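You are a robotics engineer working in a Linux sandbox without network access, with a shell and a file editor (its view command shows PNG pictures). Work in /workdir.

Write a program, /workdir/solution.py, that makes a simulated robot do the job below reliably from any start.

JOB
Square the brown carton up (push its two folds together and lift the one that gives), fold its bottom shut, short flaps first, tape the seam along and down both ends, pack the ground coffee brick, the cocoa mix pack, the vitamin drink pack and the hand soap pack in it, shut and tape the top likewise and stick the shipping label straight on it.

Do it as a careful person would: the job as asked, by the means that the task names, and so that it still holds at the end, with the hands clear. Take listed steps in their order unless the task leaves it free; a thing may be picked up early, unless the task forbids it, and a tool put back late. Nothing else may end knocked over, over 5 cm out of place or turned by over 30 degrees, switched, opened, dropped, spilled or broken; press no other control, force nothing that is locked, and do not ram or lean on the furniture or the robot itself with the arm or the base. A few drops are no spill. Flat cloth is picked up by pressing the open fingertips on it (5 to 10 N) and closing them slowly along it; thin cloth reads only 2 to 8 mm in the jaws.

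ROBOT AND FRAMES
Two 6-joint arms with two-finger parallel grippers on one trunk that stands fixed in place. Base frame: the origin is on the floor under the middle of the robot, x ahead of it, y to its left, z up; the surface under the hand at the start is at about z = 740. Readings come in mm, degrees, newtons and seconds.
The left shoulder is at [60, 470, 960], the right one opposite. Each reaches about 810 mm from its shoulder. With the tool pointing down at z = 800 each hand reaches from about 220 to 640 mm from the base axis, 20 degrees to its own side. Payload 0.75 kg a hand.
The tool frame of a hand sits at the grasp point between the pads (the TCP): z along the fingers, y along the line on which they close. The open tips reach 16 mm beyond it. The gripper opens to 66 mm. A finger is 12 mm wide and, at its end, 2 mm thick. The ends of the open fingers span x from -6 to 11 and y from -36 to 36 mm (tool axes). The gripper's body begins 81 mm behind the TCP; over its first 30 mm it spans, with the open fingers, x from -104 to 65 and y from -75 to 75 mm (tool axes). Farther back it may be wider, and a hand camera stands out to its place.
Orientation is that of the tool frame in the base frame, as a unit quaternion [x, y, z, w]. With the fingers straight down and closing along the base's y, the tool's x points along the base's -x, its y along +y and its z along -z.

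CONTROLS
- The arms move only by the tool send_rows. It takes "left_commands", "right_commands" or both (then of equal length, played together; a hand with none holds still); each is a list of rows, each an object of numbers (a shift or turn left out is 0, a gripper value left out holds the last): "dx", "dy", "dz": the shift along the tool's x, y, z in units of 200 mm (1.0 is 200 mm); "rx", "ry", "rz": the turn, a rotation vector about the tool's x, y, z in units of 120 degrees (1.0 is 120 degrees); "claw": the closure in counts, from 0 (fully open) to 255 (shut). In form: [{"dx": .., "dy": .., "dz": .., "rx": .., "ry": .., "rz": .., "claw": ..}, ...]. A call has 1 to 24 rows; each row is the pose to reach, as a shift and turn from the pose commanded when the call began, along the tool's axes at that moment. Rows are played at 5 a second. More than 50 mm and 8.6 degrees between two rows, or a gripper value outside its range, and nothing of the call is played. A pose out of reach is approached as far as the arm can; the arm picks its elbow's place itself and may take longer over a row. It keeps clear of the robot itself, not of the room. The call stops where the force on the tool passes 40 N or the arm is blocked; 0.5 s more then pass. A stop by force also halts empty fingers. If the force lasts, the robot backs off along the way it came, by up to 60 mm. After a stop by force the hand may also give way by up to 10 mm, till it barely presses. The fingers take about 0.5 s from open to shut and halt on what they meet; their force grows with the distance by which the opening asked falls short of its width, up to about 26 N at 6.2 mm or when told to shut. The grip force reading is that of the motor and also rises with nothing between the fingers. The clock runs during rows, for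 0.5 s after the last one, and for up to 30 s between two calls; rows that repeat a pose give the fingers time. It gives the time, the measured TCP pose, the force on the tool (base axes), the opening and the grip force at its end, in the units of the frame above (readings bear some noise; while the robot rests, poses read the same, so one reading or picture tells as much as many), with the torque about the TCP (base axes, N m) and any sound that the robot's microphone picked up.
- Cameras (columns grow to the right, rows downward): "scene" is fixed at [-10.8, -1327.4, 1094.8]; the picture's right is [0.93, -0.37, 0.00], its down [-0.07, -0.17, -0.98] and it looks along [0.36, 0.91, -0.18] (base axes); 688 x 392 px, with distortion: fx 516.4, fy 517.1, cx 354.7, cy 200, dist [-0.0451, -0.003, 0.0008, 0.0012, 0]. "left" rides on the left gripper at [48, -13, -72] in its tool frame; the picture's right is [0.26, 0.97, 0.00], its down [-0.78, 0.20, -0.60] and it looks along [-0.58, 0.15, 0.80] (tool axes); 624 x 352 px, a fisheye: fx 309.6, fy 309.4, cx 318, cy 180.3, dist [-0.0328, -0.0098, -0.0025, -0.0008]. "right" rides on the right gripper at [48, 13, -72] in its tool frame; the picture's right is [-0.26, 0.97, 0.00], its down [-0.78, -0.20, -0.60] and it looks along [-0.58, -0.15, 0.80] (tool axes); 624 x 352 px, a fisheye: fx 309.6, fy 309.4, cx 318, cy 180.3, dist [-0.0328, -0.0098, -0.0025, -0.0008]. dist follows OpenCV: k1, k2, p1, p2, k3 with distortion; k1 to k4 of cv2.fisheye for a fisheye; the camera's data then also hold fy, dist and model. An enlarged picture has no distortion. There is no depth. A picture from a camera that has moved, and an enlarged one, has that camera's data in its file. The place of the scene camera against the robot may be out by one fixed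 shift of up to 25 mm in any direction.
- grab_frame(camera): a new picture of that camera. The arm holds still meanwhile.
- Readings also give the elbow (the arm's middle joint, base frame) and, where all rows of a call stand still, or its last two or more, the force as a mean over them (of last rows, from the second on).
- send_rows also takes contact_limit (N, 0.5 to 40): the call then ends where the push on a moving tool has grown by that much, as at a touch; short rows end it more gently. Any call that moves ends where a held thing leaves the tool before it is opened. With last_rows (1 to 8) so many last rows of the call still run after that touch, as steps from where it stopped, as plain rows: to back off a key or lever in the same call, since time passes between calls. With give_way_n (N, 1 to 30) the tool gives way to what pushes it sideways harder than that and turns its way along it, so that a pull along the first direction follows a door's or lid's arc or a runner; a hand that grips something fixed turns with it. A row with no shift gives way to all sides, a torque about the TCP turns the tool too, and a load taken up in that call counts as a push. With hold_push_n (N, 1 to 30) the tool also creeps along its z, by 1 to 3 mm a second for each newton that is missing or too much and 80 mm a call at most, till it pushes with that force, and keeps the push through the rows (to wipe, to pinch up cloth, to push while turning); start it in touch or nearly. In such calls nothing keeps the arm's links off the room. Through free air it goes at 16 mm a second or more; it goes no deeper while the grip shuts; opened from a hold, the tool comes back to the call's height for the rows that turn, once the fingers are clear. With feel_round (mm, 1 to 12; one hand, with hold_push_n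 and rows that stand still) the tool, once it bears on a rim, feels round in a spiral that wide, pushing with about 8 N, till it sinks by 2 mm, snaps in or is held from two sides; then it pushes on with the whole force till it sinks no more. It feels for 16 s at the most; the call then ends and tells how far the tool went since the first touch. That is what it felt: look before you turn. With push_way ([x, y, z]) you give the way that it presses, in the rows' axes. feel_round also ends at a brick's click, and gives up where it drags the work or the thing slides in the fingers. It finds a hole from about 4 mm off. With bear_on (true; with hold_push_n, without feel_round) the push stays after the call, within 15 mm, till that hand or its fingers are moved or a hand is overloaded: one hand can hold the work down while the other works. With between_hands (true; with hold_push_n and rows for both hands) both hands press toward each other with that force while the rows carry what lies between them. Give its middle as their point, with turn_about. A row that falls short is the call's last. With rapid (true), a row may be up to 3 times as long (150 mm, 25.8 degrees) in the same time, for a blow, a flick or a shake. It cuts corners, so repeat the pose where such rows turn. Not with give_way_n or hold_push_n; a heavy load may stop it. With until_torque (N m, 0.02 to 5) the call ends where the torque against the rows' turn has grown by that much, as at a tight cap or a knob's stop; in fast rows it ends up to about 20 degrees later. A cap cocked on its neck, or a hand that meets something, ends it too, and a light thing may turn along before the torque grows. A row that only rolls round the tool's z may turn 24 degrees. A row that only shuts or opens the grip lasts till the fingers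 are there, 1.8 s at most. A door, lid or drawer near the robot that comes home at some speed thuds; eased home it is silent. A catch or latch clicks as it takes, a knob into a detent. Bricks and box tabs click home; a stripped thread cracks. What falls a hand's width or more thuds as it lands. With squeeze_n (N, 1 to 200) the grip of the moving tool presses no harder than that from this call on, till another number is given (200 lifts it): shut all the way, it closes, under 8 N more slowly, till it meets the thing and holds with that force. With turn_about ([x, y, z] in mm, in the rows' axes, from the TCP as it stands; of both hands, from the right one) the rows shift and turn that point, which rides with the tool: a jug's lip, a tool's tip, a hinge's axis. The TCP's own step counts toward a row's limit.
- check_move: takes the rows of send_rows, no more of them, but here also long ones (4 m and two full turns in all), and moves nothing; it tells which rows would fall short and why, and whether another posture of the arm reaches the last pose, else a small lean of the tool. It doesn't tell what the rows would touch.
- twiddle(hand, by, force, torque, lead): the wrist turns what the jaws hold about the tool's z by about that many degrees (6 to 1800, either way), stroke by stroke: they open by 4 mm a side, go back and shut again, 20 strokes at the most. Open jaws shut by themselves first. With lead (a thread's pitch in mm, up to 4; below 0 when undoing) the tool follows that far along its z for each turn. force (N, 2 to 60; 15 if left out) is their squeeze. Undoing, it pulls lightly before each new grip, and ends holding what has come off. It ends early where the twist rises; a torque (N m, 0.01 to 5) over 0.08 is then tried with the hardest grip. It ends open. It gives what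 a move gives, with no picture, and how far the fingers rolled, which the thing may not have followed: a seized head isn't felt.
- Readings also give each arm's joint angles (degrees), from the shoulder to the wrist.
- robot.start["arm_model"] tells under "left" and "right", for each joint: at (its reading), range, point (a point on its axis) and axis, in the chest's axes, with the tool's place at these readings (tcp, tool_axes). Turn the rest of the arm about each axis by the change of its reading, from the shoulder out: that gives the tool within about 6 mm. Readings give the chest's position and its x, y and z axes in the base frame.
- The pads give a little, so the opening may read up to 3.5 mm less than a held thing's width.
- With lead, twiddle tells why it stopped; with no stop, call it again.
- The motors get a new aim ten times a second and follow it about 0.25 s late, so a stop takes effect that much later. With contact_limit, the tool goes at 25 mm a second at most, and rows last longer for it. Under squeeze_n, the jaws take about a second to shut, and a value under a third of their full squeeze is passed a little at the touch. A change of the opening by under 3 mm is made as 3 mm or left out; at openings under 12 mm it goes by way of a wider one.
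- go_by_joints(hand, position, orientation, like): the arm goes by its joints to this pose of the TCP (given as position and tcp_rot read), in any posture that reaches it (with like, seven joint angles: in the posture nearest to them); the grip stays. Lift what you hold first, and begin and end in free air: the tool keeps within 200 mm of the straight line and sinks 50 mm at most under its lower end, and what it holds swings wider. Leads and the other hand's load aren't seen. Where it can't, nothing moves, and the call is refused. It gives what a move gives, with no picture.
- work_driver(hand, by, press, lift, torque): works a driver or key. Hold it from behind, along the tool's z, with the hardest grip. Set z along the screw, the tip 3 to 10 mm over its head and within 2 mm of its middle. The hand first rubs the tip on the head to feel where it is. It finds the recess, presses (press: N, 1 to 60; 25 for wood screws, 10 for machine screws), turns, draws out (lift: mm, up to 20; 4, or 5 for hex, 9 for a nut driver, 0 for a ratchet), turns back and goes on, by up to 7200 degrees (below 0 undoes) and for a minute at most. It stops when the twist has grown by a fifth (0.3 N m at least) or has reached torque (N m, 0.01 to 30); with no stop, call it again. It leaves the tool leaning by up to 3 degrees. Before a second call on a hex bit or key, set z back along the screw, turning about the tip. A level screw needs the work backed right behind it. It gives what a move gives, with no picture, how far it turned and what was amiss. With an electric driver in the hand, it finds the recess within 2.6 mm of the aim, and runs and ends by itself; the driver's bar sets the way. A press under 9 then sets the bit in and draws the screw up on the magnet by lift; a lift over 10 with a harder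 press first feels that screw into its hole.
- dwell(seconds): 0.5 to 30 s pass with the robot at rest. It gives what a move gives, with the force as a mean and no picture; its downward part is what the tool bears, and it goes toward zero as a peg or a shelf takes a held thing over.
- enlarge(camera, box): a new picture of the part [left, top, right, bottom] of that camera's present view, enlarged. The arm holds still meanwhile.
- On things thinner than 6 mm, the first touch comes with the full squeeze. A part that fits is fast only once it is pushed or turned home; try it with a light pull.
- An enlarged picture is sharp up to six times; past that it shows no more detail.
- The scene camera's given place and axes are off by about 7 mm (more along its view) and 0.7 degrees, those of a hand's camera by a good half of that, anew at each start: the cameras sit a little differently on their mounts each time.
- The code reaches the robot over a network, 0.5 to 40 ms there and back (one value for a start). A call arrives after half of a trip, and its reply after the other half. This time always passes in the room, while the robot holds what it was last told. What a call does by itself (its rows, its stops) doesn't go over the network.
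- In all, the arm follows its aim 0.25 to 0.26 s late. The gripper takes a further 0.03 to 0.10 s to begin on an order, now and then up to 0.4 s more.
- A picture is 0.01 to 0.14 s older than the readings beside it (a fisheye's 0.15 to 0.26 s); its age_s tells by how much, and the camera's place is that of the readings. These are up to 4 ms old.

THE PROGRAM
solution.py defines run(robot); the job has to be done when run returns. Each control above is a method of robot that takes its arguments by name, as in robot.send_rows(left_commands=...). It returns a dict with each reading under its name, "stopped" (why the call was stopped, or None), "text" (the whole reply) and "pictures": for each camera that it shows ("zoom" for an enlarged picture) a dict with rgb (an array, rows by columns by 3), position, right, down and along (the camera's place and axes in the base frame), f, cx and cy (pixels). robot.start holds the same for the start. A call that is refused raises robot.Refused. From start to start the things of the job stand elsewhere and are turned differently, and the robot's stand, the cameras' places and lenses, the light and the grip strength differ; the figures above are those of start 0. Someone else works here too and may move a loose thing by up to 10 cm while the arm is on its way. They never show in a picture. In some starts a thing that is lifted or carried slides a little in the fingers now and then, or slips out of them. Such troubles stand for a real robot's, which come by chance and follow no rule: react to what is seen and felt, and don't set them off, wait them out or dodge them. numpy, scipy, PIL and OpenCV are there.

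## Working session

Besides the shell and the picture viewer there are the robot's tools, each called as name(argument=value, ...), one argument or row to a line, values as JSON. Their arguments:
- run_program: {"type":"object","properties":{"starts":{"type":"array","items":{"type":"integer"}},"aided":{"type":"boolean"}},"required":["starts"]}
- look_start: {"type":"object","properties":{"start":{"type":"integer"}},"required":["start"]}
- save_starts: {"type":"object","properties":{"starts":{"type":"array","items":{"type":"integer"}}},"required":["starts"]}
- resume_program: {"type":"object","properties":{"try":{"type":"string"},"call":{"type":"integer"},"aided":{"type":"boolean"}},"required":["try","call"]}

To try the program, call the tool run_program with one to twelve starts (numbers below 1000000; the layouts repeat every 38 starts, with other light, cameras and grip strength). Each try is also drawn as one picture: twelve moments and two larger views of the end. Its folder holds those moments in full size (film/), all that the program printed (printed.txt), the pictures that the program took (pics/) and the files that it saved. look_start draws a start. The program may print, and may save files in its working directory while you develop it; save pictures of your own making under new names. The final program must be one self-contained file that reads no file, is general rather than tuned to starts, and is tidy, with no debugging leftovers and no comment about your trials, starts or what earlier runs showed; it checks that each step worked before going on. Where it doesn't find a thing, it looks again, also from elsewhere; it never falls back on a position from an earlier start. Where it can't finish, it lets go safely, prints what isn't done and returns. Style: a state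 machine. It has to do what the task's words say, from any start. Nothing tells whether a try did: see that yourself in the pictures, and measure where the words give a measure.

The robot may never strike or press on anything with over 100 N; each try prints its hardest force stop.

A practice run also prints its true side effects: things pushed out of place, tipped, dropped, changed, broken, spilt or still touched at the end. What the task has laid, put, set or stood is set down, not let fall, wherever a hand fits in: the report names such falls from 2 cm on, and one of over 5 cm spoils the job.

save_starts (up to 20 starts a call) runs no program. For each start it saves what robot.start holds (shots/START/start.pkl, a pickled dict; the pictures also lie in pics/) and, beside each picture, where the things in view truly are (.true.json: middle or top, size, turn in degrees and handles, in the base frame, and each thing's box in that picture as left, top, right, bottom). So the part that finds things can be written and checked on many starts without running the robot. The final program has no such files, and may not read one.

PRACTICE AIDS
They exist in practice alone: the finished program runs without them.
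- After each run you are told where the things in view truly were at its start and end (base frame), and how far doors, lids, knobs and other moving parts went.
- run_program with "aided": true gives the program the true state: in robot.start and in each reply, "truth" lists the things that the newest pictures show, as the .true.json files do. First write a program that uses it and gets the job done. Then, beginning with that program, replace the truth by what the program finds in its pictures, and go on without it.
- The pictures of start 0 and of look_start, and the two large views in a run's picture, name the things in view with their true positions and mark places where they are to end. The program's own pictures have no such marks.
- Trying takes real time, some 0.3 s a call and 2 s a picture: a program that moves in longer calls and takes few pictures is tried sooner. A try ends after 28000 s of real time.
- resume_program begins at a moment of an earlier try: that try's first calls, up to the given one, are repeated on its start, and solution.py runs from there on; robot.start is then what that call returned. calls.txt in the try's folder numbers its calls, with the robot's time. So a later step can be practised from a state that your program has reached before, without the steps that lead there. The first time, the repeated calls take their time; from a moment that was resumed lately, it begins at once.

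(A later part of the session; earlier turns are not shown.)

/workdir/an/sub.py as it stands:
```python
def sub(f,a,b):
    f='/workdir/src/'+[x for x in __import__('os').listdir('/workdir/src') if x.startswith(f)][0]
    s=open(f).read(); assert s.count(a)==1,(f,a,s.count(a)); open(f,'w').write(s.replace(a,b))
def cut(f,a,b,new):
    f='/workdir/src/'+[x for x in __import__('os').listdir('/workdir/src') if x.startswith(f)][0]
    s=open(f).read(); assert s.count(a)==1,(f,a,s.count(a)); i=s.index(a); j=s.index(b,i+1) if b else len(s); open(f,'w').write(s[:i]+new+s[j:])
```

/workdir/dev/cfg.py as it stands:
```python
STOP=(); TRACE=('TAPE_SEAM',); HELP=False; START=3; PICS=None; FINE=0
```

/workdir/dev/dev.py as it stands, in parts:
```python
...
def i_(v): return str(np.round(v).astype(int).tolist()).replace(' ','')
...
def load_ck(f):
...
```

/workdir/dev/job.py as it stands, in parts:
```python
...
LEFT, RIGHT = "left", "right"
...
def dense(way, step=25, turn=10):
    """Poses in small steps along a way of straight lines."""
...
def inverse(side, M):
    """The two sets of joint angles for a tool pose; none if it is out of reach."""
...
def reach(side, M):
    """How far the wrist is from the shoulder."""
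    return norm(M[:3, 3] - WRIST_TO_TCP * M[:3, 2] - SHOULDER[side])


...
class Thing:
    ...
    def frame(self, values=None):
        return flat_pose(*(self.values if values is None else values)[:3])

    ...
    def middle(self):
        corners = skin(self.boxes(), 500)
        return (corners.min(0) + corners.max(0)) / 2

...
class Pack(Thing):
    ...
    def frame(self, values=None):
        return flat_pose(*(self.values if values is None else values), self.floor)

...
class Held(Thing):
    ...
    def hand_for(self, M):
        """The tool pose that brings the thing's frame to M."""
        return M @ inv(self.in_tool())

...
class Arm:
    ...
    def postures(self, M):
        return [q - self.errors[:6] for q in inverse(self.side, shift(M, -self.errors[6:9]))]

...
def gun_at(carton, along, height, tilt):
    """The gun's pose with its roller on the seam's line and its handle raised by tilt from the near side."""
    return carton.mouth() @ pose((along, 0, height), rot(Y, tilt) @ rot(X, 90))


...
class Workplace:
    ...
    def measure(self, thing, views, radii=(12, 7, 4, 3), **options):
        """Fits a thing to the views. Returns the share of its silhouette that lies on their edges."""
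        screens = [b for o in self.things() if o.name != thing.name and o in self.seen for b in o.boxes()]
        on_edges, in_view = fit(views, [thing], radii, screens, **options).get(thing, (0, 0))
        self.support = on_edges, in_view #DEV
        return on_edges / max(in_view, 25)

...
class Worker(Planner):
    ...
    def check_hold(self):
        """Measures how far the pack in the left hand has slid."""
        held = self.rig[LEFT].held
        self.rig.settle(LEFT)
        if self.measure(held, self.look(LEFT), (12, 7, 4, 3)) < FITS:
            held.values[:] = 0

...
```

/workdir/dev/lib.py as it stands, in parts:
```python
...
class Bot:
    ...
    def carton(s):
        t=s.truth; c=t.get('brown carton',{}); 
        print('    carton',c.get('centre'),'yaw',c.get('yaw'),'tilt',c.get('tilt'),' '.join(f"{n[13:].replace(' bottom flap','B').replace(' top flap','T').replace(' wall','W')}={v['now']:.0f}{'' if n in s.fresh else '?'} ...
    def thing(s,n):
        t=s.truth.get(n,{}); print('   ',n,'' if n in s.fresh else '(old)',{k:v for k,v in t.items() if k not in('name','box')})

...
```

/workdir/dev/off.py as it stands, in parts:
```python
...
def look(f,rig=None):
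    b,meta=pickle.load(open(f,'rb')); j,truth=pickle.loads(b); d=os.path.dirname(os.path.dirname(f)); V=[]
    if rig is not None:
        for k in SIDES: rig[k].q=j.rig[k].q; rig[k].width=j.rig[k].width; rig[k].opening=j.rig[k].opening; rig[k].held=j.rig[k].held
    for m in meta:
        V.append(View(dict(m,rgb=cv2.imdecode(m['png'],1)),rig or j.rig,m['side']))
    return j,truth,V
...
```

```bash
cd /workdir; awk '/^620 t=/,/^679 t=/' runs/134_start26/out.txt | cut -c1-420 | tail -32; awk '/^444 t=/,/CHECK_PACKS/' runs/134_start20/out.txt | cut -c1-200; cat src/e_ways.py
```

```text
  641 roller [98,0,-9] true [124,8,-14] tilt 85 lag [2,-2,0] w24.0 roll 0.5 axis [0,-4] box [-4,-2,0,92]
  642 roller [109,4,33] true [111,12,31] tilt 84 lag [-4,3,-2] w21.8 roll 0.0 axis [1,-4] box [-4,-2,0,92]
  643 roller [103,1,33] true [103,11,31] tilt 82 lag [0,1,-3] w21.8 roll 1.0 axis [0,-4] box [-4,-2,0,92]
  644 roller [101,0,33] true [102,10,31] tilt 82 lag [-2,1,-3] w21.8 roll 1.5 axis [0,-4] box [-4,-2,0,92]
  645 roller [104,-1,37] true [104,8,34] tilt 82 lag [0,-1,1] w21.8 roll -0.5 axis [2,-4] box [-4,-2,0,92]
   aim -4.0
  648 roller [92,-1,31] true [91,5,29] tilt 82 lag [1,-1,1] w21.8 roll 2.0 axis [-1,-3] box [-4,-2,0,92]
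  649 roller [92,-1,27] true [93,5,24] tilt 81 lag [0,-1,3] w21.8 roll -0.5 axis [2,-3] box [-4,-2,0,92]
  650 roller [91,0,22] true [91,5,21] tilt 81 lag [0,-1,5] w21.8 roll -0.5 axis [1,-3] box [-4,-2,0,92]
  651 roller [92,0,16] true [92,6,14] tilt 82 lag [0,-1,5] w21.8 roll 0.0 axis [1,-3] box [-4,-2,0,92]
  652 roller [93,2,15] true [94,9,13] tilt 81 lag [1,0,10] w21.8 roll 2.0 axis [-1,-4] box [-4,-2,0,92]
   ! 653 heard: rip
  653 roller [73,-1,12] true [73,5,13] tilt 82 lag [2,-2,2] w21.8 roll 0.0 axis [1,-3] box [-4,-2,0,92]
   ! 654 heard: rip
  654 roller [102,0,14] true [101,6,13] tilt 82 lag [-1,-1,4] w21.8 roll 1.5 axis [-1,-3] box [-4,-2,0,92]
   ! 655 heard: rip
  655 roller [71,-2,13] true [70,5,12] tilt 81 lag [2,-2,3] w21.8 roll 1.5 axis [0,-3] box [-4,-2,0,92]
  656 l[-69,7,49] lag[1,0,1] F[3,-5,-1] w66  T[394,-4,792] yaw -10 tilt 90 bB90 bT90 fB90 fT90 lB90 lT90 lW88 rB90 rT90
   ! 657 heard: rip
  657 l[23,53,33] lag[3,1,3] F[-6,3,0] w0  T[394,-4,792] yaw -10 tilt 90 bB90 bT90 fB90 fT90 lB90 lT90 lW88 rB90 rT90
  658 l[19,58,2] lag[-1,5,-1] F[-4,5,21] w0  T[395,-6,792] yaw -10 tilt 90 bB90 bT90 fB90 fT90 lB90 lT90 lW88 rB90 rT90
   ! 659 heard: rip, rip, rip, rip
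  659 roller [-117,-1,9] true [-120,8,9] tilt 69 lag [-1,-2,0] w21.8 roll 1.0 axis [0,-3] box [-1,-3,0,92]
   ! 660 right hand out of reach, approached as far as the arm can: row 12 (row 12: the arm can't take that pose from this posture; short b
  660 roller [-117,0,9] true [-118,7,9] tilt 69 lag [20,-2,2] w21.8 roll 0.0 axis [0,-3] box [-1,-3,0,92]
TAPE_SEAM: the right arm is not where it was sent
661 t=1190 RECOVER
   ! 663 heard: snap
668 t=1209 PUT_GUN_BACK
   slide 4 -1
  679 see tape g 65/73 [641,-421,18] by [1,-7,-2] err[6,4,0]
679 t=1232 CHECK_TAPE
444 t=772 STOW_PACK
  450 insp 0.80 uprig [337,45,-10,92,-1,-2,-33,-34] err [-4,4,0,0,-1,-2,-1,-1] 
  458 see ground BAD 20/47 [1,0,-2,0,0,0] by [1,0,-2,0,0,0] err[-12,6,-1]
   lag stow [ 1.  1. -0.]
464 t=812 CHECK_PACKS


# ---------------------------------------------------------------------------------------------
# The poses of the hands for each piece of work
# ---------------------------------------------------------------------------------------------

END = vec(0, 0, 16)         # the end of the shut fingers, in the tool's frame
EDGE = vec(8.5, 0, 16)      # its edge on the camera's side


def toward_shoulder(side, point):
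    return unit((SHOULDER[side] - point) * (1, 1, 0))


def reachable(side, M):
    """M, or, if the arm would be stretched there, a pose that is nearer to the shoulder."""
    return shift(M, max(0, reach(side, M) - 585) * 1.1 * toward_shoulder(side, M[:3, 3]))


def pack_grip(pack, flip, lean, offset):
    """A hand's pose on a pack, in the pack's frame. With a lean above zero the housing hangs low."""
    return pose(R=rot(Z, flip)) @ pose((offset, 0, pack.size[2] - 3), leant(-X, lean, X))


def top_press(side, point, lean, azimuth=0):
    """The shut fingers press on a level face, leant toward their shoulder with the camera's side down."""
    home = rot(Z, azimuth) @ toward_shoulder(side, point)
    return placed(point, leant(home, lean, home), EDGE)


def drag_ways(side, points):
    return [[top_press(side, point, lean, azimuth) for point in points]
            for lean, azimuth in ((16, 0), (32, 0), (25, 40), (25, -40))]


def turning_points(first, last):
    """Where the hands press to turn the flat carton, in its frame: the left near its rim, the right beside it."""
    across = rot(Z, -first.values[2] - wrap(last.values[2] - first.values[2]) / 2) @ Y
    left = vec(Carton.WIDTH / 2, 0, 8) + across / (np.abs(across[:2]) / (150, 98)).max()
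    return {LEFT: left, RIGHT: left - 190 * across}


def fixed_fold_stop(carton, wall, gap=0):
    """The left fingers at the fold that stays on the table; they lean, and at last draw, out of the rising wall's way."""
    lean, height, away = (np.interp(wall, (45, 62, 83, 90, 100), values) for values in
                          ((20, 27, 36, 37, 40), (3, 3, 3, 6, 25), (0, 0, 0, 14, 40)))
    return carton.frame() @ placed(vec(-Carton.LENGTH / 2 - gap - away, 0, height), leant(-X, lean, X), EDGE)


def rising_fold_push(carton, wall, gap=0):
    """The right fingers in the fold that gives; toward the end they lean over it."""
    s, c = sincos(wall)
    point = vec(Carton.LENGTH / 2 + Carton.WIDTH * c + gap, 0,
                Carton.BOARD + Carton.WIDTH * s - np.interp(wall, (2, 25), (2.3, 3)))
    return carton.frame() @ placed(point, leant(X, np.interp(wall, (35, 62, 75, 90), (19, 3, -12, -22)), -X), EDGE)


def flap_pinch(carton, flap, angle, jaws, point, R):
    """A hand's pose on a flap at an angle, with the jaws set for a flap at another; point and R are in the flap's frame."""
    return pose(at(carton.flap(flap, angle), point), carton.flap(flap, jaws)[:3, :3] @ R)


def quarter_turn_way(carton, standing, lean, rise):
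    """The right hand comes to the lying tube's upper bottom flap, lifts it by rise and stands it up.

    The tube's long side stays level, so that its weight does not twist it in the jaws.
    """
    straight, bent = (flap_pinch(carton, Carton.LEFT_FLAP, angle, -20, 54 * Z, leant(-X, lean, -X)) for angle in (0, -20))
    end = standing.flap(Carton.RIGHT_FLAP, 1) @ inv(carton.flap(Carton.LEFT_FLAP, -20)) @ bent
    grip, corners = inv(standing.frame()) @ end, at(inv(end), skin(standing.boxes(), 500))
    lying = bent @ inv(grip)
    spin, tip = wrap(standing.values[2] - yaw_of(lying)), math.degrees(math.atan2(lying[2, 1], lying[2, 2]))
    way = [shift(backed(straight, 48), 8 * Z), backed(straight, 30), straight, bent]
    for t in np.linspace(0, 1, 11):
        M = pose(bent[:3, 3] + t * (end - bent)[:3, 3], rot(Z, yaw_of(lying) + t * spin) @ rot(X, (1 - t) * tip) @ grip[:3, :3])
        way.append(shift(M, (TABLE + rise - at(M, corners)[:, 2].min()) * Z))
    return way + [end]


def long_flap_pinch(carton, side, angle=None):
    """The hand pinches its long flap. It leans outward, to leave room for the other hand."""
    flap = Carton.LONG_FLAP[side]
    angle = carton.values[flap] if angle is None else angle
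    return flap_pinch(carton, flap, angle, min(angle, -14), 58 * Z, leant(X, 20, X) if side == LEFT else leant(X, 5, -X))


def short_flap_pinch(carton, flap, angle):
    left = X if flap == Carton.FAR else -X
    return flap_pinch(carton, flap, angle, max(angle, 8), 18 * left + 67 * Z, leant(-left, 16, -left))


def short_flap_press(carton, flap, angle, lean, opening):
    """The outer finger's pad lies on a short flap."""
    left = X if flap == Carton.FAR else -X
    fingertip = END + opening / 2 * Y * (-1 if flap == Carton.FAR else 1)
    place = at(carton.flap(flap, angle), 16 * left + 52 * Z)
    return placed(place, carton.flap(flap, lean)[:3, :3] @ leant(-left, 16, -left), fingertip)


def short_flaps_hold(carton):
    """The open left hand comes down on both short flaps: a fingertip on the far one, a finger's back on the near."""
    R = rot(X, -15) @ leant(-X, 30, -Y)
    fingertip = END + 34 * Y * np.sign(R[0, 1])
    return [carton.mouth() @ placed(vec(a, 36, z), R, fingertip) for a, z in ((58, 85), (58, 45), (54, 15), (47, -2))]


def long_flap_push(carton, side, angle):
    """The shut fingers push a long flap from outside."""
    R, along = (rot(Y, -15) @ leant(Y, 40, -Y), 45) if side == LEFT else (leant(-Y, 45, Y), 35)
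    return placed(at(carton.flap(Carton.LONG_FLAP[side], angle), (along, -5, 58)), carton.mouth()[:3, :3] @ R, END)


def seam_span(carton, height):
    """The open left hand has a fingertip on each long flap."""
    return carton.mouth() @ placed(vec(-62, 0, height), rot(Z, -20) @ leant(-X, 38, -X), END)


def side_hold(carton, height):
    """The left hand presses on its long flap, out of the tape gun's way."""
    return carton.mouth() @ placed(vec(20, 52, height), leant(Y, 40, -Y), END)


GUN_GRIP = pose((-182, 34, -10), leant(-X, 30, X))
TAIL, HANGING = vec(-262, 34, 0), 305   # where the gun is taken to turn it over, and how far that is lifted
HANDLE_DEPTH = 68    # how far the top of the held gun's handle lies below the hand's camera
ROLLER = 13     # how high the roller's middle is over the carton's mouth while it rolls on the flaps
TAPE_WAY = ((135, 32, 80), (145, 5, 85), (145, -48, 85), (120, 35, 82), (0, 13, 77), (-130, 13, 66), (-125, -50, 36))


def gun_at(carton, along, height, tilt):
    """The gun's pose with its roller on the seam's line and its handle raised by tilt from the near side."""
    return carton.mouth() @ pose((along, 0, height), rot(Y, tilt) @ rot(X, 90))


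def tail_grip(place, facing, raised, lean, lift=0):
    """The hand's pose on the tail of a gun that is raised from its place about its head, and pivots in the jaws.

    The hand leans toward the tail's side. With facing 1 its camera is on the head's side, with -1 on the other.
    """
    heading, head = unit(place[:3, 0] * (1, 1, 0)), np.r_[at(place, (5, 34, 0))[:2], TABLE]
    point = head + rot(np.cross(Z, heading), raised) @ (at(place, TAIL) - head)
    return reachable(RIGHT, pose(point + lift * Z, leant(-heading, lean, facing * heading)))


def hanging_way(place, facing, lean, last_lean):
    """The hand comes to a lying gun's tail, and lifts it till the gun hangs from it."""
    M = tail_grip(place, facing, 0, lean, 1)
    return [backed(M, 50), M, tail_grip(place, facing, 0, last_lean, HANGING)]


def laying_way(place, facing):
    """The hand tips the hanging gun forward, sets its head on the table and lowers its tail."""
    stages = [(0, -20, HANGING), (0, 45, HANGING), (76, 45, 40)] + [(raised, 30 + raised / 5, 3) for raised in range(75, -1, -15)]
    return [tail_grip(place, facing, *stage) for stage in stages]


def half_turn_way(carton, side):
    """An open hand's fingertips come to a long wall, roll the carton over close above the table, and leave.

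    Only the pads hold by friction, so the fingers stay nearly level.
    """
    outward, above, below = SIGN[side] * Y, 67, 112

    def clamp(roll, lift, gap=0):
        s, c = sincos(roll)
        height = 114 * s + max(below * c, -above * c) + lift
        tip = outward * (Carton.WIDTH / 2 + Carton.BOARD + gap + 1.5 * abs(c))
        axis = pose(height * Z, rot(Y, roll + (0 if side == LEFT else 20)))
        return carton.frame() @ axis @ placed(tip, leant(outward, 90 - 10 * c, Z), TIP)

    return [clamp(0, 30, 30), clamp(0, 0, 6), clamp(0, 0)] + [clamp(roll, 30) for roll in range(0, 181, 20)] + \
        [clamp(180, 2), clamp(180, 5, 15), clamp(180, 50, 45)]


def packing_way(carton, pack, grip):
    """The left hand's poses that bring a pack in over the left flap, and to its quarter of the floor.

    The hand leans toward the carton's middle, where there is room for it, and the pack with it.
    """
    end, row = pack.quarter
    turn = rot(Z, 0 if grip[0, 0] * end > 0 else 180)

    def hand(aside, height, roll):
        edge = vec(0, -row * pack.size[1] / 2, 0)
        place = vec(end * 50, aside, Carton.FLOOR + height) + edge
        return carton.frame() @ pose(place, rot(X, row * roll)) @ pose(-edge, turn) @ grip

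    return [hand(20 + row * 15, 185, 6), hand(row * 18, 95, 12), hand(row * 36, 30, 18), hand(row * 38, 7, 18)]


def label_grip(twist):
    """The left hand's pose on the label's end, in the label's frame. It comes from aside by twist."""
    return placed(vec(-40, 0, 0), rot(Z, twist) @ aim(X, -Y), TIP)


def label_way(place, stages):
    """The label's frames while the fingertips on its end go through stages (along, height, pitch) over a place."""
    return [place @ pose((along, 0, height), rot(Y, pitch)) @ pose(40 * X) for along, height, pitch in stages]


def peeling_way(feeder, grip):
    """The jaws come nearly level over the label's free end, and draw it off upward."""
    stages = (-85, 14, 15), (-67, 6, 15), (-40, 0, 15), (-43, 14, 20), (-55, 50, 24), (-65, 115, 24)
    return [M @ grip for M in label_way(feeder.label_place(), stages)]


def sticking_way(carton, grip):
    """The label's hanging end touches first, and the rest of it is laid down toward the hand."""
    stages = (-12, 90, 24), (-14, 58, 24), (-24, 38, 24), (-33, 20, 24), (-39, 5, 24)
    return [M @ grip for M in label_way(carton.label_place(), stages)]


def label_press(place, along, across):
    return top_press(RIGHT, at(place, (along, across, 0)), 14, 25)
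```

```bash
cd /workdir; grep -n "out of reach" runs/134_start26/out.txt | cut -c1-900; sed -n '655,662p' runs/134_start26/calls.txt | cut -c1-300; cat dev/exp.py | head -50; grep -l "out of reach" runs/1[12][0-9]_*/out.txt runs/13*/out.txt; python3 - <<'E'
import sys,glob; sys.path.insert(0,'/workdir/dev')
import dev; from dev import *
f=[x for x in glob.glob('/workdir/runs/134_start26/ck/0661*')][0]
j,T=load_ck(f); a=j.rig[RIGHT]
print(a.q.round(1),a.goal_q.round(1),a.errors[:6].round(1), a.held.values.round(1), j.carton.values.round(0))
for place in ((0,9,77),(-112,9,68),(-128,9,66),(-142,6,62),(-140,-7,42),(-118,-19,30),(-118,-46,30),(-124,-50,58)):
    M=a.held.hand_for(gun_at(j.carton,*place)); print(place,[q.round(0) for q in a.postures(M)],round(reach(RIGHT,M)))
E
```

```text
218:   ! 660 right hand out of reach, approached as far as the arm can: row 12 (row 12: the arm can't take that pose from this posture; short b
655 1172.0 s send_rows
656 1173.3 s send_rows
657 1178.9 s send_rows
658 1180.2 s send_rows
659 1185.5 s send_rows
660 1188.5 s send_rows
661 1190.5 s go_by_joints
662 1195.9 s send_rows
"""Practice harness round job.Job: checkpoints, logs of the views, comparison with the truth."""
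import pickle, time, os, glob, importlib
import job
from job import *
np.set_printoptions(precision=1,suppress=True,linewidth=190)
class Spy:
    def __init__(s,robot,n=0,truth=None):
        s.robot=robot; s.n=n; s.start=robot.start; s.Refused=robot.Refused; s.truth=truth or {}; s.fresh=set(); s.pics={}; s.clock=robot.start.get('clock',0); s.note(robot.start)
    def note(s,r):
        if 'truth' in r:
            for t in r['truth']: s.truth[t['name']]=t
            s.fresh={t['name'] for t in r['truth']}
        s.clock=r.get('clock',s.clock)
    def __getattr__(s,name):
        def f(**kw):
            s.n+=1; r=getattr(s.robot,name)(**kw); s.note(r); s.pics.update(r.get('pictures') or {})
            for l in r['text'].split('\n'):
                if l.startswith(('stopped','heard')) or 'out of reach' in l or 'itself' in l: print(f'   ! {s.n} {l[:130]}')
            return r
        return f
def snapshot(j):
    spy=j.rig.robot; j.rig.robot=None; b=pickle.dumps((j,spy.truth)); j.rig.robot=spy; return b
def run(robot):
    import dev
    dev.run(robot)
runs/134_start26/out.txt
[ 67.8  -8.1 126.   55.7   1.4 -79.6] [ 67.8  -8.1 126.   55.7   1.4 -79.6] [-0.6  0.  -0.1  2.3 -1.4 -1.5] [ 0.6  0.   0.3  0.  -0.3  0. ] [387. -79. -10.  92.  90.  90.  90.  90.]
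(0, 9, 77) [array([ 42.,   4., 110.,  69.,  30., -99.]), array([  42.,    4.,  110., -111.,  -27.,   81.])] 398
(-112, 9, 68) [array([ 67.,  -8., 125.,  68.,   3., -94.]), array([  67.,   -8.,  125., -112.,    0.,   86.])] 332
(-128, 9, 66) [array([  72.,   -8.,  126., -100.,    6.,   74.]), array([  72.,   -8.,  126.,   80.,   -3., -106.])] 326
(-142, 6, 62) [array([  79.,   -8.,  128., -106.,   14.,   80.]), array([  79.,   -8.,  128.,   74.,  -11., -100.])] 319
(-140, -7, 42) [array([  95.,    2.,  132., -117.,   41.,   85.]), array([ 95.,   2., 132.,  63., -38., -95.])] 302
(-118, -19, 30) [array([  99.,   12.,  133., -124.,   55.,   88.]), array([ 99.,  12., 133.,  56., -52., -92.])] 295
(-118, -46, 30) [array([  99.,   17.,  134., -127.,   58.,   93.]), array([ 99.,  17., 134.,  53., -55., -87.])] 293
(-124, -50, 58) [array([  79.,    0.,  134., -144.,   24.,  116.]), array([ 79.,   0., 134.,  36., -21., -64.])] 293
```

```bash
cd /workdir; cat > an/sing.py <<'E'
import sys,glob; sys.path.insert(0,'/workdir/dev')
import dev; from dev import *
out=[]
for f in sorted(glob.glob('/workdir/runs/13[024]_*/ck/*TAPE_SEAM*')+glob.glob('/workdir/runs/12[24]_*/ck/*TAPE_SEAM*')):
    j,T=load_ck(f); a=j.rig[RIGHT]; h=a.held
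    if not h: continue
    r=[]
    for piv in (-8,0):
        h.values[4]=piv
        way=dense([h.hand_for(gun_at(j.carton,*p)) for p in ((70,9,82),(0,9,77),(-112,9,68),(-128,9,66),(-142,6,62),(-140,-7,42))],6,1)
        q4=[inverse(RIGHT,M)[0][4] for M in way]; r.append(min(q4))
    out.append((round(r[1],1),round(r[0],1),f.split('/')[3],j.carton.stance[:5],i_(j.carton.values[:3])))
for o in sorted(out)[:24]: print(*o)
print(len(out),np.percentile([o[0] for o in out],[25,50,75]))
E
python3 an/sing.py
```

```text
0.4 12.6 122_start49 uprig [355,-82,-7]
0.5 12.2 134_start26 uprig [387,-78,-10]
0.5 12.9 130_start87 uprig [358,-82,-9]
0.6 12.1 132_start92 uprig [372,-79,-8]
0.9 13.4 130_start85 uprig [370,-59,-9]
1.0 11.9 134_start26 uprig [397,-89,-10]
1.3 13.7 122_start54 uprig [363,-80,-10]
1.3 13.8 132_start116 uprig [356,-94,-14]
1.5 14.2 134_start23 uprig [355,-82,-16]
1.6 14.1 124_start78 uprig [359,-95,-16]
1.7 14.4 122_start50 uprig [387,-61,-14]
1.7 14.4 122_start53 uprig [385,-60,-16]
1.8 14.4 132_start95 uprig [392,-66,-16]
1.8 14.5 130_start84 uprig [372,-57,-14]
1.9 14.5 124_start76 uprig [353,-79,-15]
2.0 14.6 132_start114 uprig [352,-79,-15]
2.0 14.7 132_start115 uprig [362,-69,-16]
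2.0 14.7 132_start91 uprig [386,-63,-16]
2.1 14.7 130_start89 uprig [375,-66,-15]
2.1 14.8 132_start95 uprig [390,-64,-16]
2.1 14.9 130_start88 uprig [384,-55,-15]
2.2 14.7 124_start79 uprig [368,-88,-17]
2.2 14.9 134_start22 uprig [356,-77,-17]
2.3 14.9 124_start82 uprig [363,-83,-15]
92 [ 2.3 13.7 15.7]
```

```bash
cd /workdir; cat dev/off.py | head -40; sed -n '1,260p' src/d_sight.py
```

```text
"""offline helpers"""
import sys; sys.path.insert(0,'/workdir/dev')
from draw import *
import dev, pickle, glob, time, os
np.set_printoptions(precision=1,suppress=True,linewidth=190)
def look(f,rig=None):
    b,meta=pickle.load(open(f,'rb')); j,truth=pickle.loads(b); d=os.path.dirname(os.path.dirname(f)); V=[]
    if rig is not None:
        for k in SIDES: rig[k].q=j.rig[k].q; rig[k].width=j.rig[k].width; rig[k].opening=j.rig[k].opening; rig[k].held=j.rig[k].held
    for m in meta:
        V.append(View(dict(m,rgb=cv2.imdecode(m['png'],1)),rig or j.rig,m['side']))
    return j,truth,V
def survey(d,n=8):
    F=sorted(glob.glob(f'/workdir/runs/{d}/looks/*.pkl'))[:n]; j,T,V=look(F[0])
    for f in F[1:]: _,T,v=look(f,j.rig); V+=v
    for k in SIDES: j.rig[k].card=card_chroma([v for v in V if v.arm.side==k])
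    return j,T,V
from dev import true_place, i_


# ---------------------------------------------------------------------------------------------
# Measuring in pictures
# ---------------------------------------------------------------------------------------------

def above(value, limit, softness):
    return np.clip(0.5 + (value - limit) / softness, 0, 1)


def chroma(rgb):
    logs = np.log(rgb + 4)
    return logs[..., 0] - logs[..., 1], logs[..., 1] - logs[..., 2]


def card_chroma(views, carton=None):
    """The carton's colour as one camera shows it: the densest bright tan in its pictures, or on the flat carton."""
    rgb = np.concatenate([view.rgb.reshape(-1, 3) for view in views])
    if carton:
        points = at(carton.frame(), list(itertools.product(range(-100, 251, 5), range(-115, 116, 5), [10])))
        rgb = np.concatenate([sample(view.rgb, view.project(points[view.sees(points)])) for view in views])
    rgb = rgb[(rgb[:, 0] > 110) & (rgb[:, 0] < 248)]
    counts, a_bins, b_bins = np.histogram2d(*chroma(rgb), (40, 36), ((0.13, 0.33), (0.26, 0.44)), weights=rgb[:, 1] ** 2)
    i, j = np.unravel_index(cv2.GaussianBlur(counts, (0, 0), 1.5).argmax(), counts.shape)
    return (a_bins[i] + 0.0025, b_bins[j] + 0.0025) if counts.any() else views[0].arm.card


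def tint_map(rgb, card, tint):
    """How much each pixel has the named colour, 0 to 1. Colours are told relative to the carton's."""
    a, b = chroma(rgb)
    burnt = rgb.min(2) > 235
    a, b, light = np.where(burnt, -0.21, a - card[0]), np.where(burnt, -0.31, b - card[1]), rgb.max(2)
    redness = a - 0.75 * b
    border = 0.2 * b + 0.17 - 0.22 * above(rgb[..., 0], 243, 10)    # of yellow and orange; glare cuts the red off
    tests = {
        "card": lambda: (above(0.06, redness, 0.04), above(b, -0.11, 0.05), above(0.2, b, 0.1), above(a, -0.26, 0.1)),
        "wood": lambda: (above(redness, 0.06, 0.04), above(0.32, redness, 0.1), above(0.22, b, 0.1), above(b, -0.3, 0.1)),
        "yellow": lambda: (above(-0.15, redness, 0.06), above(b, 0.1, 0.1), above(border, a, 0.05), above(a, -0.28, 0.08)),
        "orange": lambda: (above(b, 0.11, 0.06), above(a, border, 0.05), above(b + 0.22, a, 0.1)),
        "tape": lambda: (above(b, 0.11, 0.06), above(a, 0.2 * b - 0.05, 0.05), above(b + 0.15, a, 0.1)),
        "purple": lambda: (above(-0.5, b, 0.15), above(redness, 0.33, 0.1)),
        "green": lambda: (above(-0.36, a, 0.15), above(b, -0.3, 0.1)),
        "red": lambda: (above(redness, 0.5, 0.2), above(0.25, b, 0.1), above(b, -0.5, 0.1)),
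        "white": lambda: (above(-0.19, b, 0.06), above(-0.12, a, 0.06), above(a, -0.36, 0.06), above(light, 160, 40)),
    }[tint]()
    result = np.prod(tests + (above(light, 30, 20),), axis=0).astype(np.float32)
    return result if tint in ("card", "wood", "red") else without_lettering(result)


def without_lettering(shares):
    """Fills each patch of a tint up to its convex hull."""
    mask = cv2.morphologyEx((shares > 0.5).astype(np.uint8), cv2.MORPH_OPEN, np.ones((3, 3)))
    mask = cv2.morphologyEx(mask, cv2.MORPH_CLOSE, cv2.getStructuringElement(cv2.MORPH_ELLIPSE, (9, 9)))
    filled = np.zeros_like(shares)
    for patch in cv2.findContours(mask, cv2.RETR_EXTERNAL, cv2.CHAIN_APPROX_SIMPLE)[0]:
        cv2.fillConvexPoly(filled, cv2.convexHull(patch), 1)
    return np.maximum(shares, cv2.erode(filled, np.ones((3, 3))))


def sample(image, pixels):
    """The image's values at the pixels (columns, rows); zero outside of it."""
    shape, count = pixels.shape[:-1], pixels.size // 2
    grid = np.zeros((-(-max(count, 1) // 1000) * 1000, 2), np.float32)
    grid[:count] = np.clip(pixels.reshape(-1, 2), -9, 9999)
    values = cv2.remap(image, grid.reshape(-1, 1000, 2), None, cv2.INTER_LINEAR)
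    return values.reshape(-1, *image.shape[2:])[:count].reshape(shape + image.shape[2:])


class View:
    """A picture of a hand's camera, with where the arms stood for it."""

    def __init__(self, picture, rig, side):
        self.arm, self.q = rig[side], rig[side].q.copy()
        self.rgb = cv2.GaussianBlur(picture["rgb"].astype(np.float32), (0, 0), 0.7)
        self.focus, self.middle = vec(picture["f"], picture["fy"]), vec(picture["cx"], picture["cy"])
        self.distortion = np.r_[picture["dist"][::-1], 1]
        self.jitter = np.zeros(6)
        self.tints = {}
        self.free = self.free_pixels(rig)

    def camera(self, errors=None, jitter=None):
        jitter = self.jitter if jitter is None else jitter
        errors = self.arm.errors if errors is None else errors
        return camera_pose(self.arm.side, self.q, errors) @ pose(jitter[:3], turn_matrix(jitter[3:]))

    def eye(self):
        return self.camera()[:3, 3]

    def project(self, points, camera=None):
        camera = self.camera() if camera is None else camera
        local = (points - camera[:3, 3]) @ camera[:3, :3]
        radius = np.hypot(local[..., 0], local[..., 1]) + 1e-9
        angle = np.minimum(np.arctan2(radius, local[..., 2]), 1.4)
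        return self.middle + self.focus * local[..., :2] * (angle * np.polyval(self.distortion, angle**2) / radius)[..., None]

    def rays(self, pixels):
        flat = (pixels - self.middle) / self.focus
        radius = np.linalg.norm(flat, axis=-1) + 1e-9
        angle = np.minimum(radius, 1.2)
        for _ in range(8):
            angle = np.minimum(radius / np.polyval(self.distortion, angle**2), 1.4)
        local = np.concatenate([flat * (np.sin(angle) / radius)[..., None], np.cos(angle)[..., None]], -1)
        return local @ self.camera()[:3, :3].T

    def free_pixels(self, rig):
        """1 where the picture shows neither the robot nor the lens's rim."""
        height, width = self.rgb.shape[:2]
        grid = np.stack(np.meshgrid(np.arange(2, width, 4), np.arange(2, height, 4)), -1).astype(float)
        opening = max(self.arm.width, 0)
        screens = finger_boxes(self.arm.tool(), opening, 2) + rig[other(self.arm.side)].own_boxes()
        covered = hidden(self.eye(), self.eye() + 500 * self.rays(grid).reshape(-1, 3), screens).reshape(grid.shape[:2])
        covered |= np.linalg.norm(grid - self.middle, axis=-1) > 303
        covered = cv2.dilate(covered.astype(np.uint8), np.ones((3, 3)))
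        return cv2.resize(1 - covered, (width, height), interpolation=cv2.INTER_NEAREST).astype(np.float32)

    def tint(self, name):
        if name not in self.tints:
            self.tints[name] = tint_map(self.rgb, self.arm.card, name)
        return self.tints[name]

    def contrast(self):
        """How sharply the picture changes at each pixel, 0 to 1."""
        if "contrast" not in self.tints:
            logs = np.log(self.rgb + 25)
            slope = np.sqrt((cv2.Sobel(logs, -1, 1, 0) ** 2 + cv2.Sobel(logs, -1, 0, 1) ** 2).mean(2))
            self.tints["contrast"] = cv2.GaussianBlur(np.minimum(slope, 1), (0, 0), 0.8)
        return self.tints["contrast"]

    def sees(self, points, screens=()):
        return (sample(self.free, self.project(points)) > 0.99) & ~hidden(self.eye(), points, screens)


def contour(piece, eye, spacing):
    """Points on a part's outline as the eye sees it, with the outline's direction, in the part's frame."""
    half, local = piece.half, at(inv(piece.place), eye)
    if piece.kind == "disc":
        angles = np.linspace(0, 2 * np.pi, max(12, int(2 * np.pi * half[0] / spacing)), endpoint=False)
        ring = np.column_stack([np.cos(angles), np.sin(angles), 0 * angles])
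        return ring * half[0] + Z * half[2] * np.sign(local[2]), np.cross(Z, ring)
    points, ways, thin = [], [], int(np.argmin(half))
    for k in range(3):
        i, j = (k + 1) % 3, (k + 2) % 3
        count = max(1, round(2 * half[k] / spacing))
        for si, sj in ((1, 1), (1, -1), (-1, 1), (-1, -1)):
            if piece.kind == "solid":
                shown = (si * local[i] > half[i]) != (sj * local[j] > half[j])
            else:
                shown = k != thin and (si if thin == i else sj) * local[thin] > 0
            if shown:
                edge = np.zeros((count, 3))
                edge[:, i], edge[:, j] = si * half[i], sj * half[j]
                edge[:, k] = ((np.arange(count) + 0.5) / count * 2 - 1) * half[k]
                points.append(edge)
                ways.append(np.tile(np.eye(3)[k], (count, 1)))
    return (np.concatenate(points), np.concatenate(ways)) if points else (np.zeros((0, 3)), np.zeros((0, 3)))


class Outline:
    """The visible outline of one thing in one view, as points that are tied to its parts."""

    def __init__(self, view, thing, screens, spacing=9):
        self.view, self.thing = view, thing
        camera, parts = view.camera(), thing.parts(thing.values)
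        eye = camera[:3, 3]
        found = [(i, *contour(p, eye, max(3, spacing * norm(p.place[:3, 3] - eye) / 310)))
                 for i, p in enumerate(parts) if p.kind]
        self.owner = np.concatenate([np.full(len(points), i) for i, points, _ in found])
        self.local = np.concatenate([points for _, points, _ in found])
        places = np.array([p.place for p in parts])[self.owner]
        points = self.points(parts)
        ways = np.einsum("nij,nj->ni", places[:, :3, :3], np.concatenate([ways for _, _, ways in found]))
        outward = np.cross(ways, points - eye)
        outward /= np.linalg.norm(outward, axis=1, keepdims=True) + 1e-9
        outward *= np.where(((points - places[:, :3, 3]) * outward).sum(1) < 0, -1, 1)[:, None]
        own = [(p.place, p.half) for p in parts if p.kind != "disc"]
        keep = view.sees(points + 0.7 * outward, own + list(screens)) & (np.linalg.norm(points - eye, axis=1) < 650)
        self.owner, self.local, self.outward = self.owner[keep], self.local[keep], outward[keep]
        points, ways = points[keep], ways[keep]
        tinted = [(p.place, p.half) for p in parts if p.kind]
        self.outer = ~hidden(eye, eye + 9 * (points + 5 * self.outward - eye), tinted)
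        self.pixels = view.project(points, camera)
        along = view.project(points + ways, camera) - self.pixels
        along /= np.linalg.norm(along, axis=1, keepdims=True) + 1e-9
        self.normals = np.column_stack([-along[:, 1], along[:, 0]])
        flip = ((view.project(points + self.outward, camera) - self.pixels) * self.normals).sum(1) < 0
        self.normals[flip] *= -1

    def points(self, parts):
        places = np.array([p.place for p in parts])[self.owner]
        return np.einsum("nij,nj->ni", places[:, :3, :3], self.local) + places[:, :3, 3]

    def edges(self, radius, plain):
        """For each point, how far outward the picture's edge lies (pixels), and whether one was found.

        An edge is a change of colour where the thing's tint ends; plain is the weight of other changes.
        """
        step = 0.5 if radius < 8 else 1.0
        side = round(3 / step)
        offsets = step * np.arange(-round(radius / step) - side, round(radius / step) + side + 1)
        grid = self.pixels[:, None] + offsets[:, None] * self.normals[:, None]
        along = (self.normals[:, ::-1] * (1, -1))[:, None]
        colours = sum(sample(self.view.rgb, grid + k * along) for k in (-1.5, 0, 1.5)) / 3
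        tints = np.cumsum(sample(self.view.tint(self.thing.tint), grid), 1)
        free = sample(self.view.free, grid) > 0.99
        count = len(offsets) - 2 * side

        def moved(array, by):
            return array[:, side + by:side + by + count]

        near = max(1, round(0.5 / step))
        change = np.linalg.norm(moved(colours, near) - moved(colours, -near), axis=2) / (2 * near * step)
        change /= moved(colours, 0).mean(2) + 30
        ending = (moved(tints, -1) - moved(tints, -side) - moved(tints, side - 1) + moved(tints, 0)) / (side - 1)
        window = 1 - 0.5 * (offsets[side:-side] / radius) ** 2
        score = np.sqrt(change) * (plain + np.maximum(ending, 0)) * window * (moved(free, -side) & moved(free, side))
        rows, best = np.arange(len(score)), score.argmax(1)
        found = (score[rows, best] > 0.05) & (change[rows, best] > 0.025) & (best > 0) & (best < count - 1)
        for _ in range(2):
            best = np.clip(best, 1, count - 2)
            best = best - 1 + np.column_stack([change[rows, best + k] for k in (-1, 0, 1)]).argmax(1)
        best = np.clip(best, 1, count - 2)
        a, b, c = (change[rows, best + k] for k in (-1, 0, 1))
        return offsets[side + best] + step * np.clip(0.5 * (a - c) / np.minimum(a - 2 * b + c, -1e-9), -1, 1), found


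ERROR_DOUBT = np.r_[[2.5] * 6, [15] * 3, [3.5] * 3, [0.45] * 3]
JITTER_DOUBT = vec(0.4, 0.4, 0.4, 0.08, 0.08, 0.08)


def fit(views, things, radii, screens=(), calibrate=False, plain=0.0):
    """Moves the things, and with calibrate the arms' errors too, till their outlines lie on the pictures' edges.

    Returns, for each thing, how many points of its silhouette lie on an edge and how many are in view.
    """
    arms = list(dict.fromkeys(view.arm for view in views)) if calibrate else []
    blocks = [(thing, "values", thing.values.copy(), thing.doubt()) for thing in things]
    blocks += [(arm, "errors", np.zeros(15), ERROR_DOUBT) for arm in arms]
    blocks += [(view, "jitter", np.zeros(6), JITTER_DOUBT) for view in views]
    ends = np.cumsum([len(block[2]) for block in blocks])
    columns = {block[0]: np.arange(end - len(block[2]), end) for block, end in zip(blocks, ends)}
    expected, doubt = (np.concatenate([block[i] for block in blocks]) for i in (2, 3))
    support = {}
    for radius in radii:
        now = np.concatenate([getattr(owner, name) for owner, name, _, _ in blocks])
        variants = {thing: [thing.parts(thing.values + 0.02 * e) for e in np.vstack([0 * thing.values, np.eye(len(thing.values))])]
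                    for thing in things}
        slopes, misses, support = [], [], {thing: np.zeros(2, int) for thing in things}
        for view in views:
            camera = view.camera()
            cameras = [(columns[view][i], view.camera(jitter=view.jitter + 0.02 * e)) for i, e in enumerate(np.eye(6))]
            if calibrate:
                cameras += [(columns[view.arm][i], view.camera(view.arm.errors + 0.02 * e)) for i, e in enumerate(np.eye(15))]
            for thing in things:
                others = [(p.place, p.half) for o in things if o is not thing for p in variants[o][0]]
                outline = Outline(view, thing, others + list(screens))
                if len(outline.pixels) < 4:
                    continue
                offsets, found = outline.edges(radius, plain)
                support[thing] += (outline.outer & found & (np.abs(offsets) < 1.5)).sum(), outline.outer.sum()
                points = outline.points(variants[thing][0])
```

```bash
cd /workdir; cat > an/heldfit.py <<'E'
import sys,re; sys.path.insert(0,'/workdir/dev')
from off import *
for d in sorted(glob.glob('/workdir/runs/1[123][0-9]_*/out.txt')):
    for l in open(d):
        m=re.match(r'\s+(\d+) see (ground|cocoa |vitami|hand s) (BAD )?(\d+)/(\d+) \[([-\d,]+)\] by \S+ err\[([-\d,]+)\]',l)
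        if not m or m[6].count(',')!=5: continue
        err=np.array(eval(m[7]))
        if not m[3] and np.abs(err).max()<8 and int(m[4])/int(m[5])>.65: continue
        f=os.path.dirname(d)+f'/looks/{int(m[1]):04d}.pkl'
        o=[]
        for radii in ((12,7,4,3),(28,20,12,7,4,3),(45,30,20,12,7,4,3)):
            try: j,T,V=look(f)
            except Exception as e: o='?';break
            h=j.rig[LEFT].held; s=Job.measure(j,h,V,radii)
            e=at(h.frame(),at(inv(h.thing.frame()),h.thing.middle()))-T[h.name]['centre']
            o.append('%.2f %s e%s'%(s,i_(h.values),i_(e)))
        print(d.split('/')[3],m[1],m[2],*o,sep=' | ')
E
python3 an/heldfit.py
```

```text
110_start16 | 445 | ground | 0.55 [-2,0,4,0,2,0] e[1,1,-2] | 0.50 [-1,0,3,0,3,0] e[1,1,0] | 0.52 [-2,0,4,0,2,0] e[1,1,-2]
116_start40 | 787 | cocoa  | 0.63 [-1,0,2,0,0,0] e[0,2,1] | 1.00 [0,-1,3,0,-4,0] e[1,2,-1] | 1.00 [0,-1,3,0,-4,0] e[1,2,-1]
116_start41 | 137 | vitami | 0.22 [-1,0,1,0,3,0] e[-3,-2,11] | 0.72 [6,0,10,0,3,0] e[-2,-1,-1] | 0.72 [6,0,10,0,3,0] e[-2,-2,-1]
116_start47 | 54 | ground | 0.54 [0,0,0,0,0,0] e[-1,0,-1] | 0.52 [0,0,0,0,0,0] e[-1,0,-1] | 0.30 [0,-1,10,-3,13,2] e[-5,1,-10]
116_start48 | 92 | ground | 0.62 [2,0,1,0,0,0] e[4,-2,0] | 0.54 [2,1,2,1,2,-2] e[4,-2,-1] | 0.54 [2,1,2,1,3,-2] e[4,-3,-1]
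116_start48 | 514 | vitami | 0.50 [-1,0,-3,0,0,0] e[4,-3,-2] | 0.82 [-1,0,-4,0,-2,0] e[3,-3,0] | 0.82 [-1,0,-4,0,-2,0] e[3,-3,0]
122_start52 | 468 | ground | 0.63 [0,0,-1,0,0,-1] e[5,0,0] | 0.63 [0,0,-1,0,0,-1] e[5,0,0] | 0.63 [0,0,-1,0,0,-1] e[5,0,0]
122_start54 | 532 | ground | 0.60 [-2,0,3,0,1,0] e[1,0,-2] | 0.60 [-2,0,3,0,1,0] e[1,0,-2] | 0.60 [-2,0,3,0,1,0] e[1,0,-2]
124_start76 | 51 | cocoa  | 0.95 [0,-1,-1,1,-2,0] e[-12,5,-1] | 0.93 [0,-1,-1,1,-2,0] e[-12,5,-1] | 0.93 [0,-1,-1,1,-2,0] e[-12,5,-1]
124_start76 | 72 | hand s | 0.97 [0,0,-1,-1,0,0] e[-10,6,-1] | 0.97 [0,0,-1,-1,0,0] e[-10,6,-1] | 0.97 [0,0,-1,-1,0,0] e[-10,6,-1]
124_start76 | 95 | ground | 0.53 [1,0,0,-1,1,0] e[-10,4,0] | 0.51 [0,0,-1,0,2,-1] e[-10,4,0] | 0.55 [2,0,1,-1,0,0] e[-10,5,-1]
124_start76 | 127 | vitami | 0.96 [0,-1,-1,1,-2,1] e[-11,5,0] | 0.96 [0,-1,-1,1,-2,1] e[-11,5,0] | 0.96 [0,-1,-1,1,-2,1] e[-11,5,0]
124_start76 | 469 | ground | 0.65 [-1,0,-1,0,0,-1] e[-8,5,-1] | 0.67 [-1,0,-1,0,1,0] e[-8,5,-1] | 0.65 [-1,0,-1,0,1,0] e[-8,5,-1]
124_start76 | 544 | cocoa  | 0.48 [-4,0,6,0,-1,0] e[-8,3,1] | 0.98 [-4,0,8,1,2,1] e[-9,3,0] | 0.98 [-4,0,8,1,3,1] e[-9,3,0]
124_start76 | 620 | hand s | 0.90 [0,0,-2,-1,1,-1] e[-9,4,0] | 0.90 [0,0,-2,0,1,-1] e[-9,4,0] | 0.90 [0,0,-2,-1,1,-1] e[-9,4,0]
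124_start77 | 527 | vitami | 0.58 [-2,0,-1,1,1,1] e[1,1,0] | 0.58 [-2,0,-1,1,0,1] e[1,1,0] | 0.58 [-2,0,-1,1,0,1] e[1,1,0]
124_start78 | 94 | ground | 0.43 [2,0,1,0,0,0] e[-3,3,0] | 0.43 [3,0,1,-1,0,1] e[-2,3,0] | 0.38 [2,0,0,0,1,0] e[-3,3,1]
125_start77 | 543 | vitami | 0.55 [-2,0,-1,1,0,1] e[1,1,0] | 0.55 [-2,0,-1,1,0,1] e[1,1,0] | 0.55 [-2,0,-1,1,0,1] e[1,1,0]
130_start83 | 51 | ground | 0.62 [0,0,-1,0,-1,0] e[5,0,-1] | 0.62 [0,0,-1,0,-1,0] e[5,0,-1] | 0.62 [0,0,-1,0,-1,0] e[5,0,-1]
130_start87 | 408 | ground | 0.63 [1,-1,-3,0,0,0] e[-3,-3,-1] | 0.63 [1,-1,-3,0,0,0] e[-3,-3,-1] | 0.63 [1,-1,-3,-1,0,0] e[-3,-3,-1]
130_start89 | 513 | vitami | 0.58 [1,1,3,1,-1,0] e[0,2,-2] | 0.66 [-2,1,2,2,11,2] e[-1,0,4] | 0.66 [3,2,-2,2,8,1] e[3,-1,7]
130_start90 | 379 | ground | 0.60 [-1,0,-1,0,0,-1] e[4,-1,-2] | 0.60 [-1,0,-1,0,0,-1] e[4,-1,-2] | 0.60 [-1,0,-1,0,0,-1] e[4,-1,-2]
132_start114 | 51 | cocoa  | 1.00 [0,-1,-1,1,-1,1] e[-11,5,-1] | 1.00 [0,-1,-1,1,-1,1] e[-11,5,-1] | 1.00 [0,-1,-1,1,-1,1] e[-11,5,-1]
132_start114 | 71 | hand s | 1.00 [1,0,-2,0,0,0] e[-11,6,0] | 1.00 [1,0,-2,0,0,0] e[-11,6,0] | 1.00 [1,0,-2,-1,0,0] e[-11,6,0]
132_start114 | 95 | ground | 0.96 [0,0,-2,0,0,0] e[-10,4,1] | 0.96 [0,0,-2,0,0,0] e[-10,4,1] | 0.96 [0,0,-2,0,0,0] e[-10,4,1]
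132_start114 | 123 | vitami | 1.00 [1,0,-1,1,-2,1] e[-11,6,-1] | 1.00 [1,0,-1,1,-2,1] e[-11,6,-1] | 1.00 [1,0,-1,1,-2,1] e[-11,6,-1]
132_start114 | 475 | cocoa  | 1.00 [-2,0,-1,1,0,0] e[-8,4,-1] | 1.00 [-2,0,-1,1,0,0] e[-7,4,-1] | 0.97 [-2,0,-1,1,0,0] e[-7,4,-1]
132_start114 | 552 | hand s | 1.00 [-1,0,-2,0,1,0] e[-9,4,-1] | 1.00 [-1,0,-2,0,1,0] e[-9,4,-1] | 1.00 [-1,0,-2,0,1,0] e[-9,4,-1]
132_start115 | 815 | vitami | 0.57 [-1,1,-2,0,-4,-1] e[2,2,-1] | 0.54 [-1,0,-2,0,-4,-1] e[2,2,-1] | 0.57 [-1,1,-2,0,-4,-1] e[2,2,-1]
132_start93 | 445 | ground | 0.58 [0,0,-2,0,0,0] e[-4,1,-1] | 0.58 [0,0,-2,0,0,0] e[-4,1,-1] | 0.58 [0,0,-2,0,0,0] e[-4,1,-1]
134_start20 | 458 | ground | 0.43 [1,0,-2,0,0,0] e[-12,6,-1] | 0.98 [9,0,1,0,1,0] e[-3,4,-1] | 0.98 [9,0,1,0,1,0] e[-3,4,-1]
134_start24 | 90 | vitami | 0.52 [1,0,4,0,0,0] e[-2,4,-3] | 0.52 [1,0,4,0,0,0] e[-2,4,-3] | 0.52 [1,0,4,0,0,0] e[-2,4,-3]
134_start26 | 480 | vitami | 0.64 [-2,0,1,1,8,2] e[4,0,3] | 0.71 [-2,0,1,1,8,2] e[4,0,3] | 0.71 [-2,0,1,1,8,2] e[4,0,3]
134_start27 | 406 | ground | 0.59 [-1,0,-2,0,0,0] e[1,0,-2] | 0.59 [-1,0,-2,0,0,0] e[1,0,-2] | 0.59 [-1,0,-2,0,0,0] e[1,0,-2]
```

```bash
cd /workdir; python3 - <<'E'
import sys; sys.path.insert(0,'an')
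from sub import *
sub('h','if self.measure(held, self.look(LEFT), (12, 7, 4, 3)) < FITS:','if self.measure(held, self.look(LEFT), (28, 20, 12, 7, 4, 3)) < FITS:')
E
ls runs/134_start21/film | tr '\n' ' '
```

```text
00_0s.png 01_41s.png 02_111s.png 03_159s.png 04_223s.png 05_316s.png 06_496s.png 07_683s.png 08_895s.png 09_1050s.png 10_1230s.png 11_1383s.png 
```

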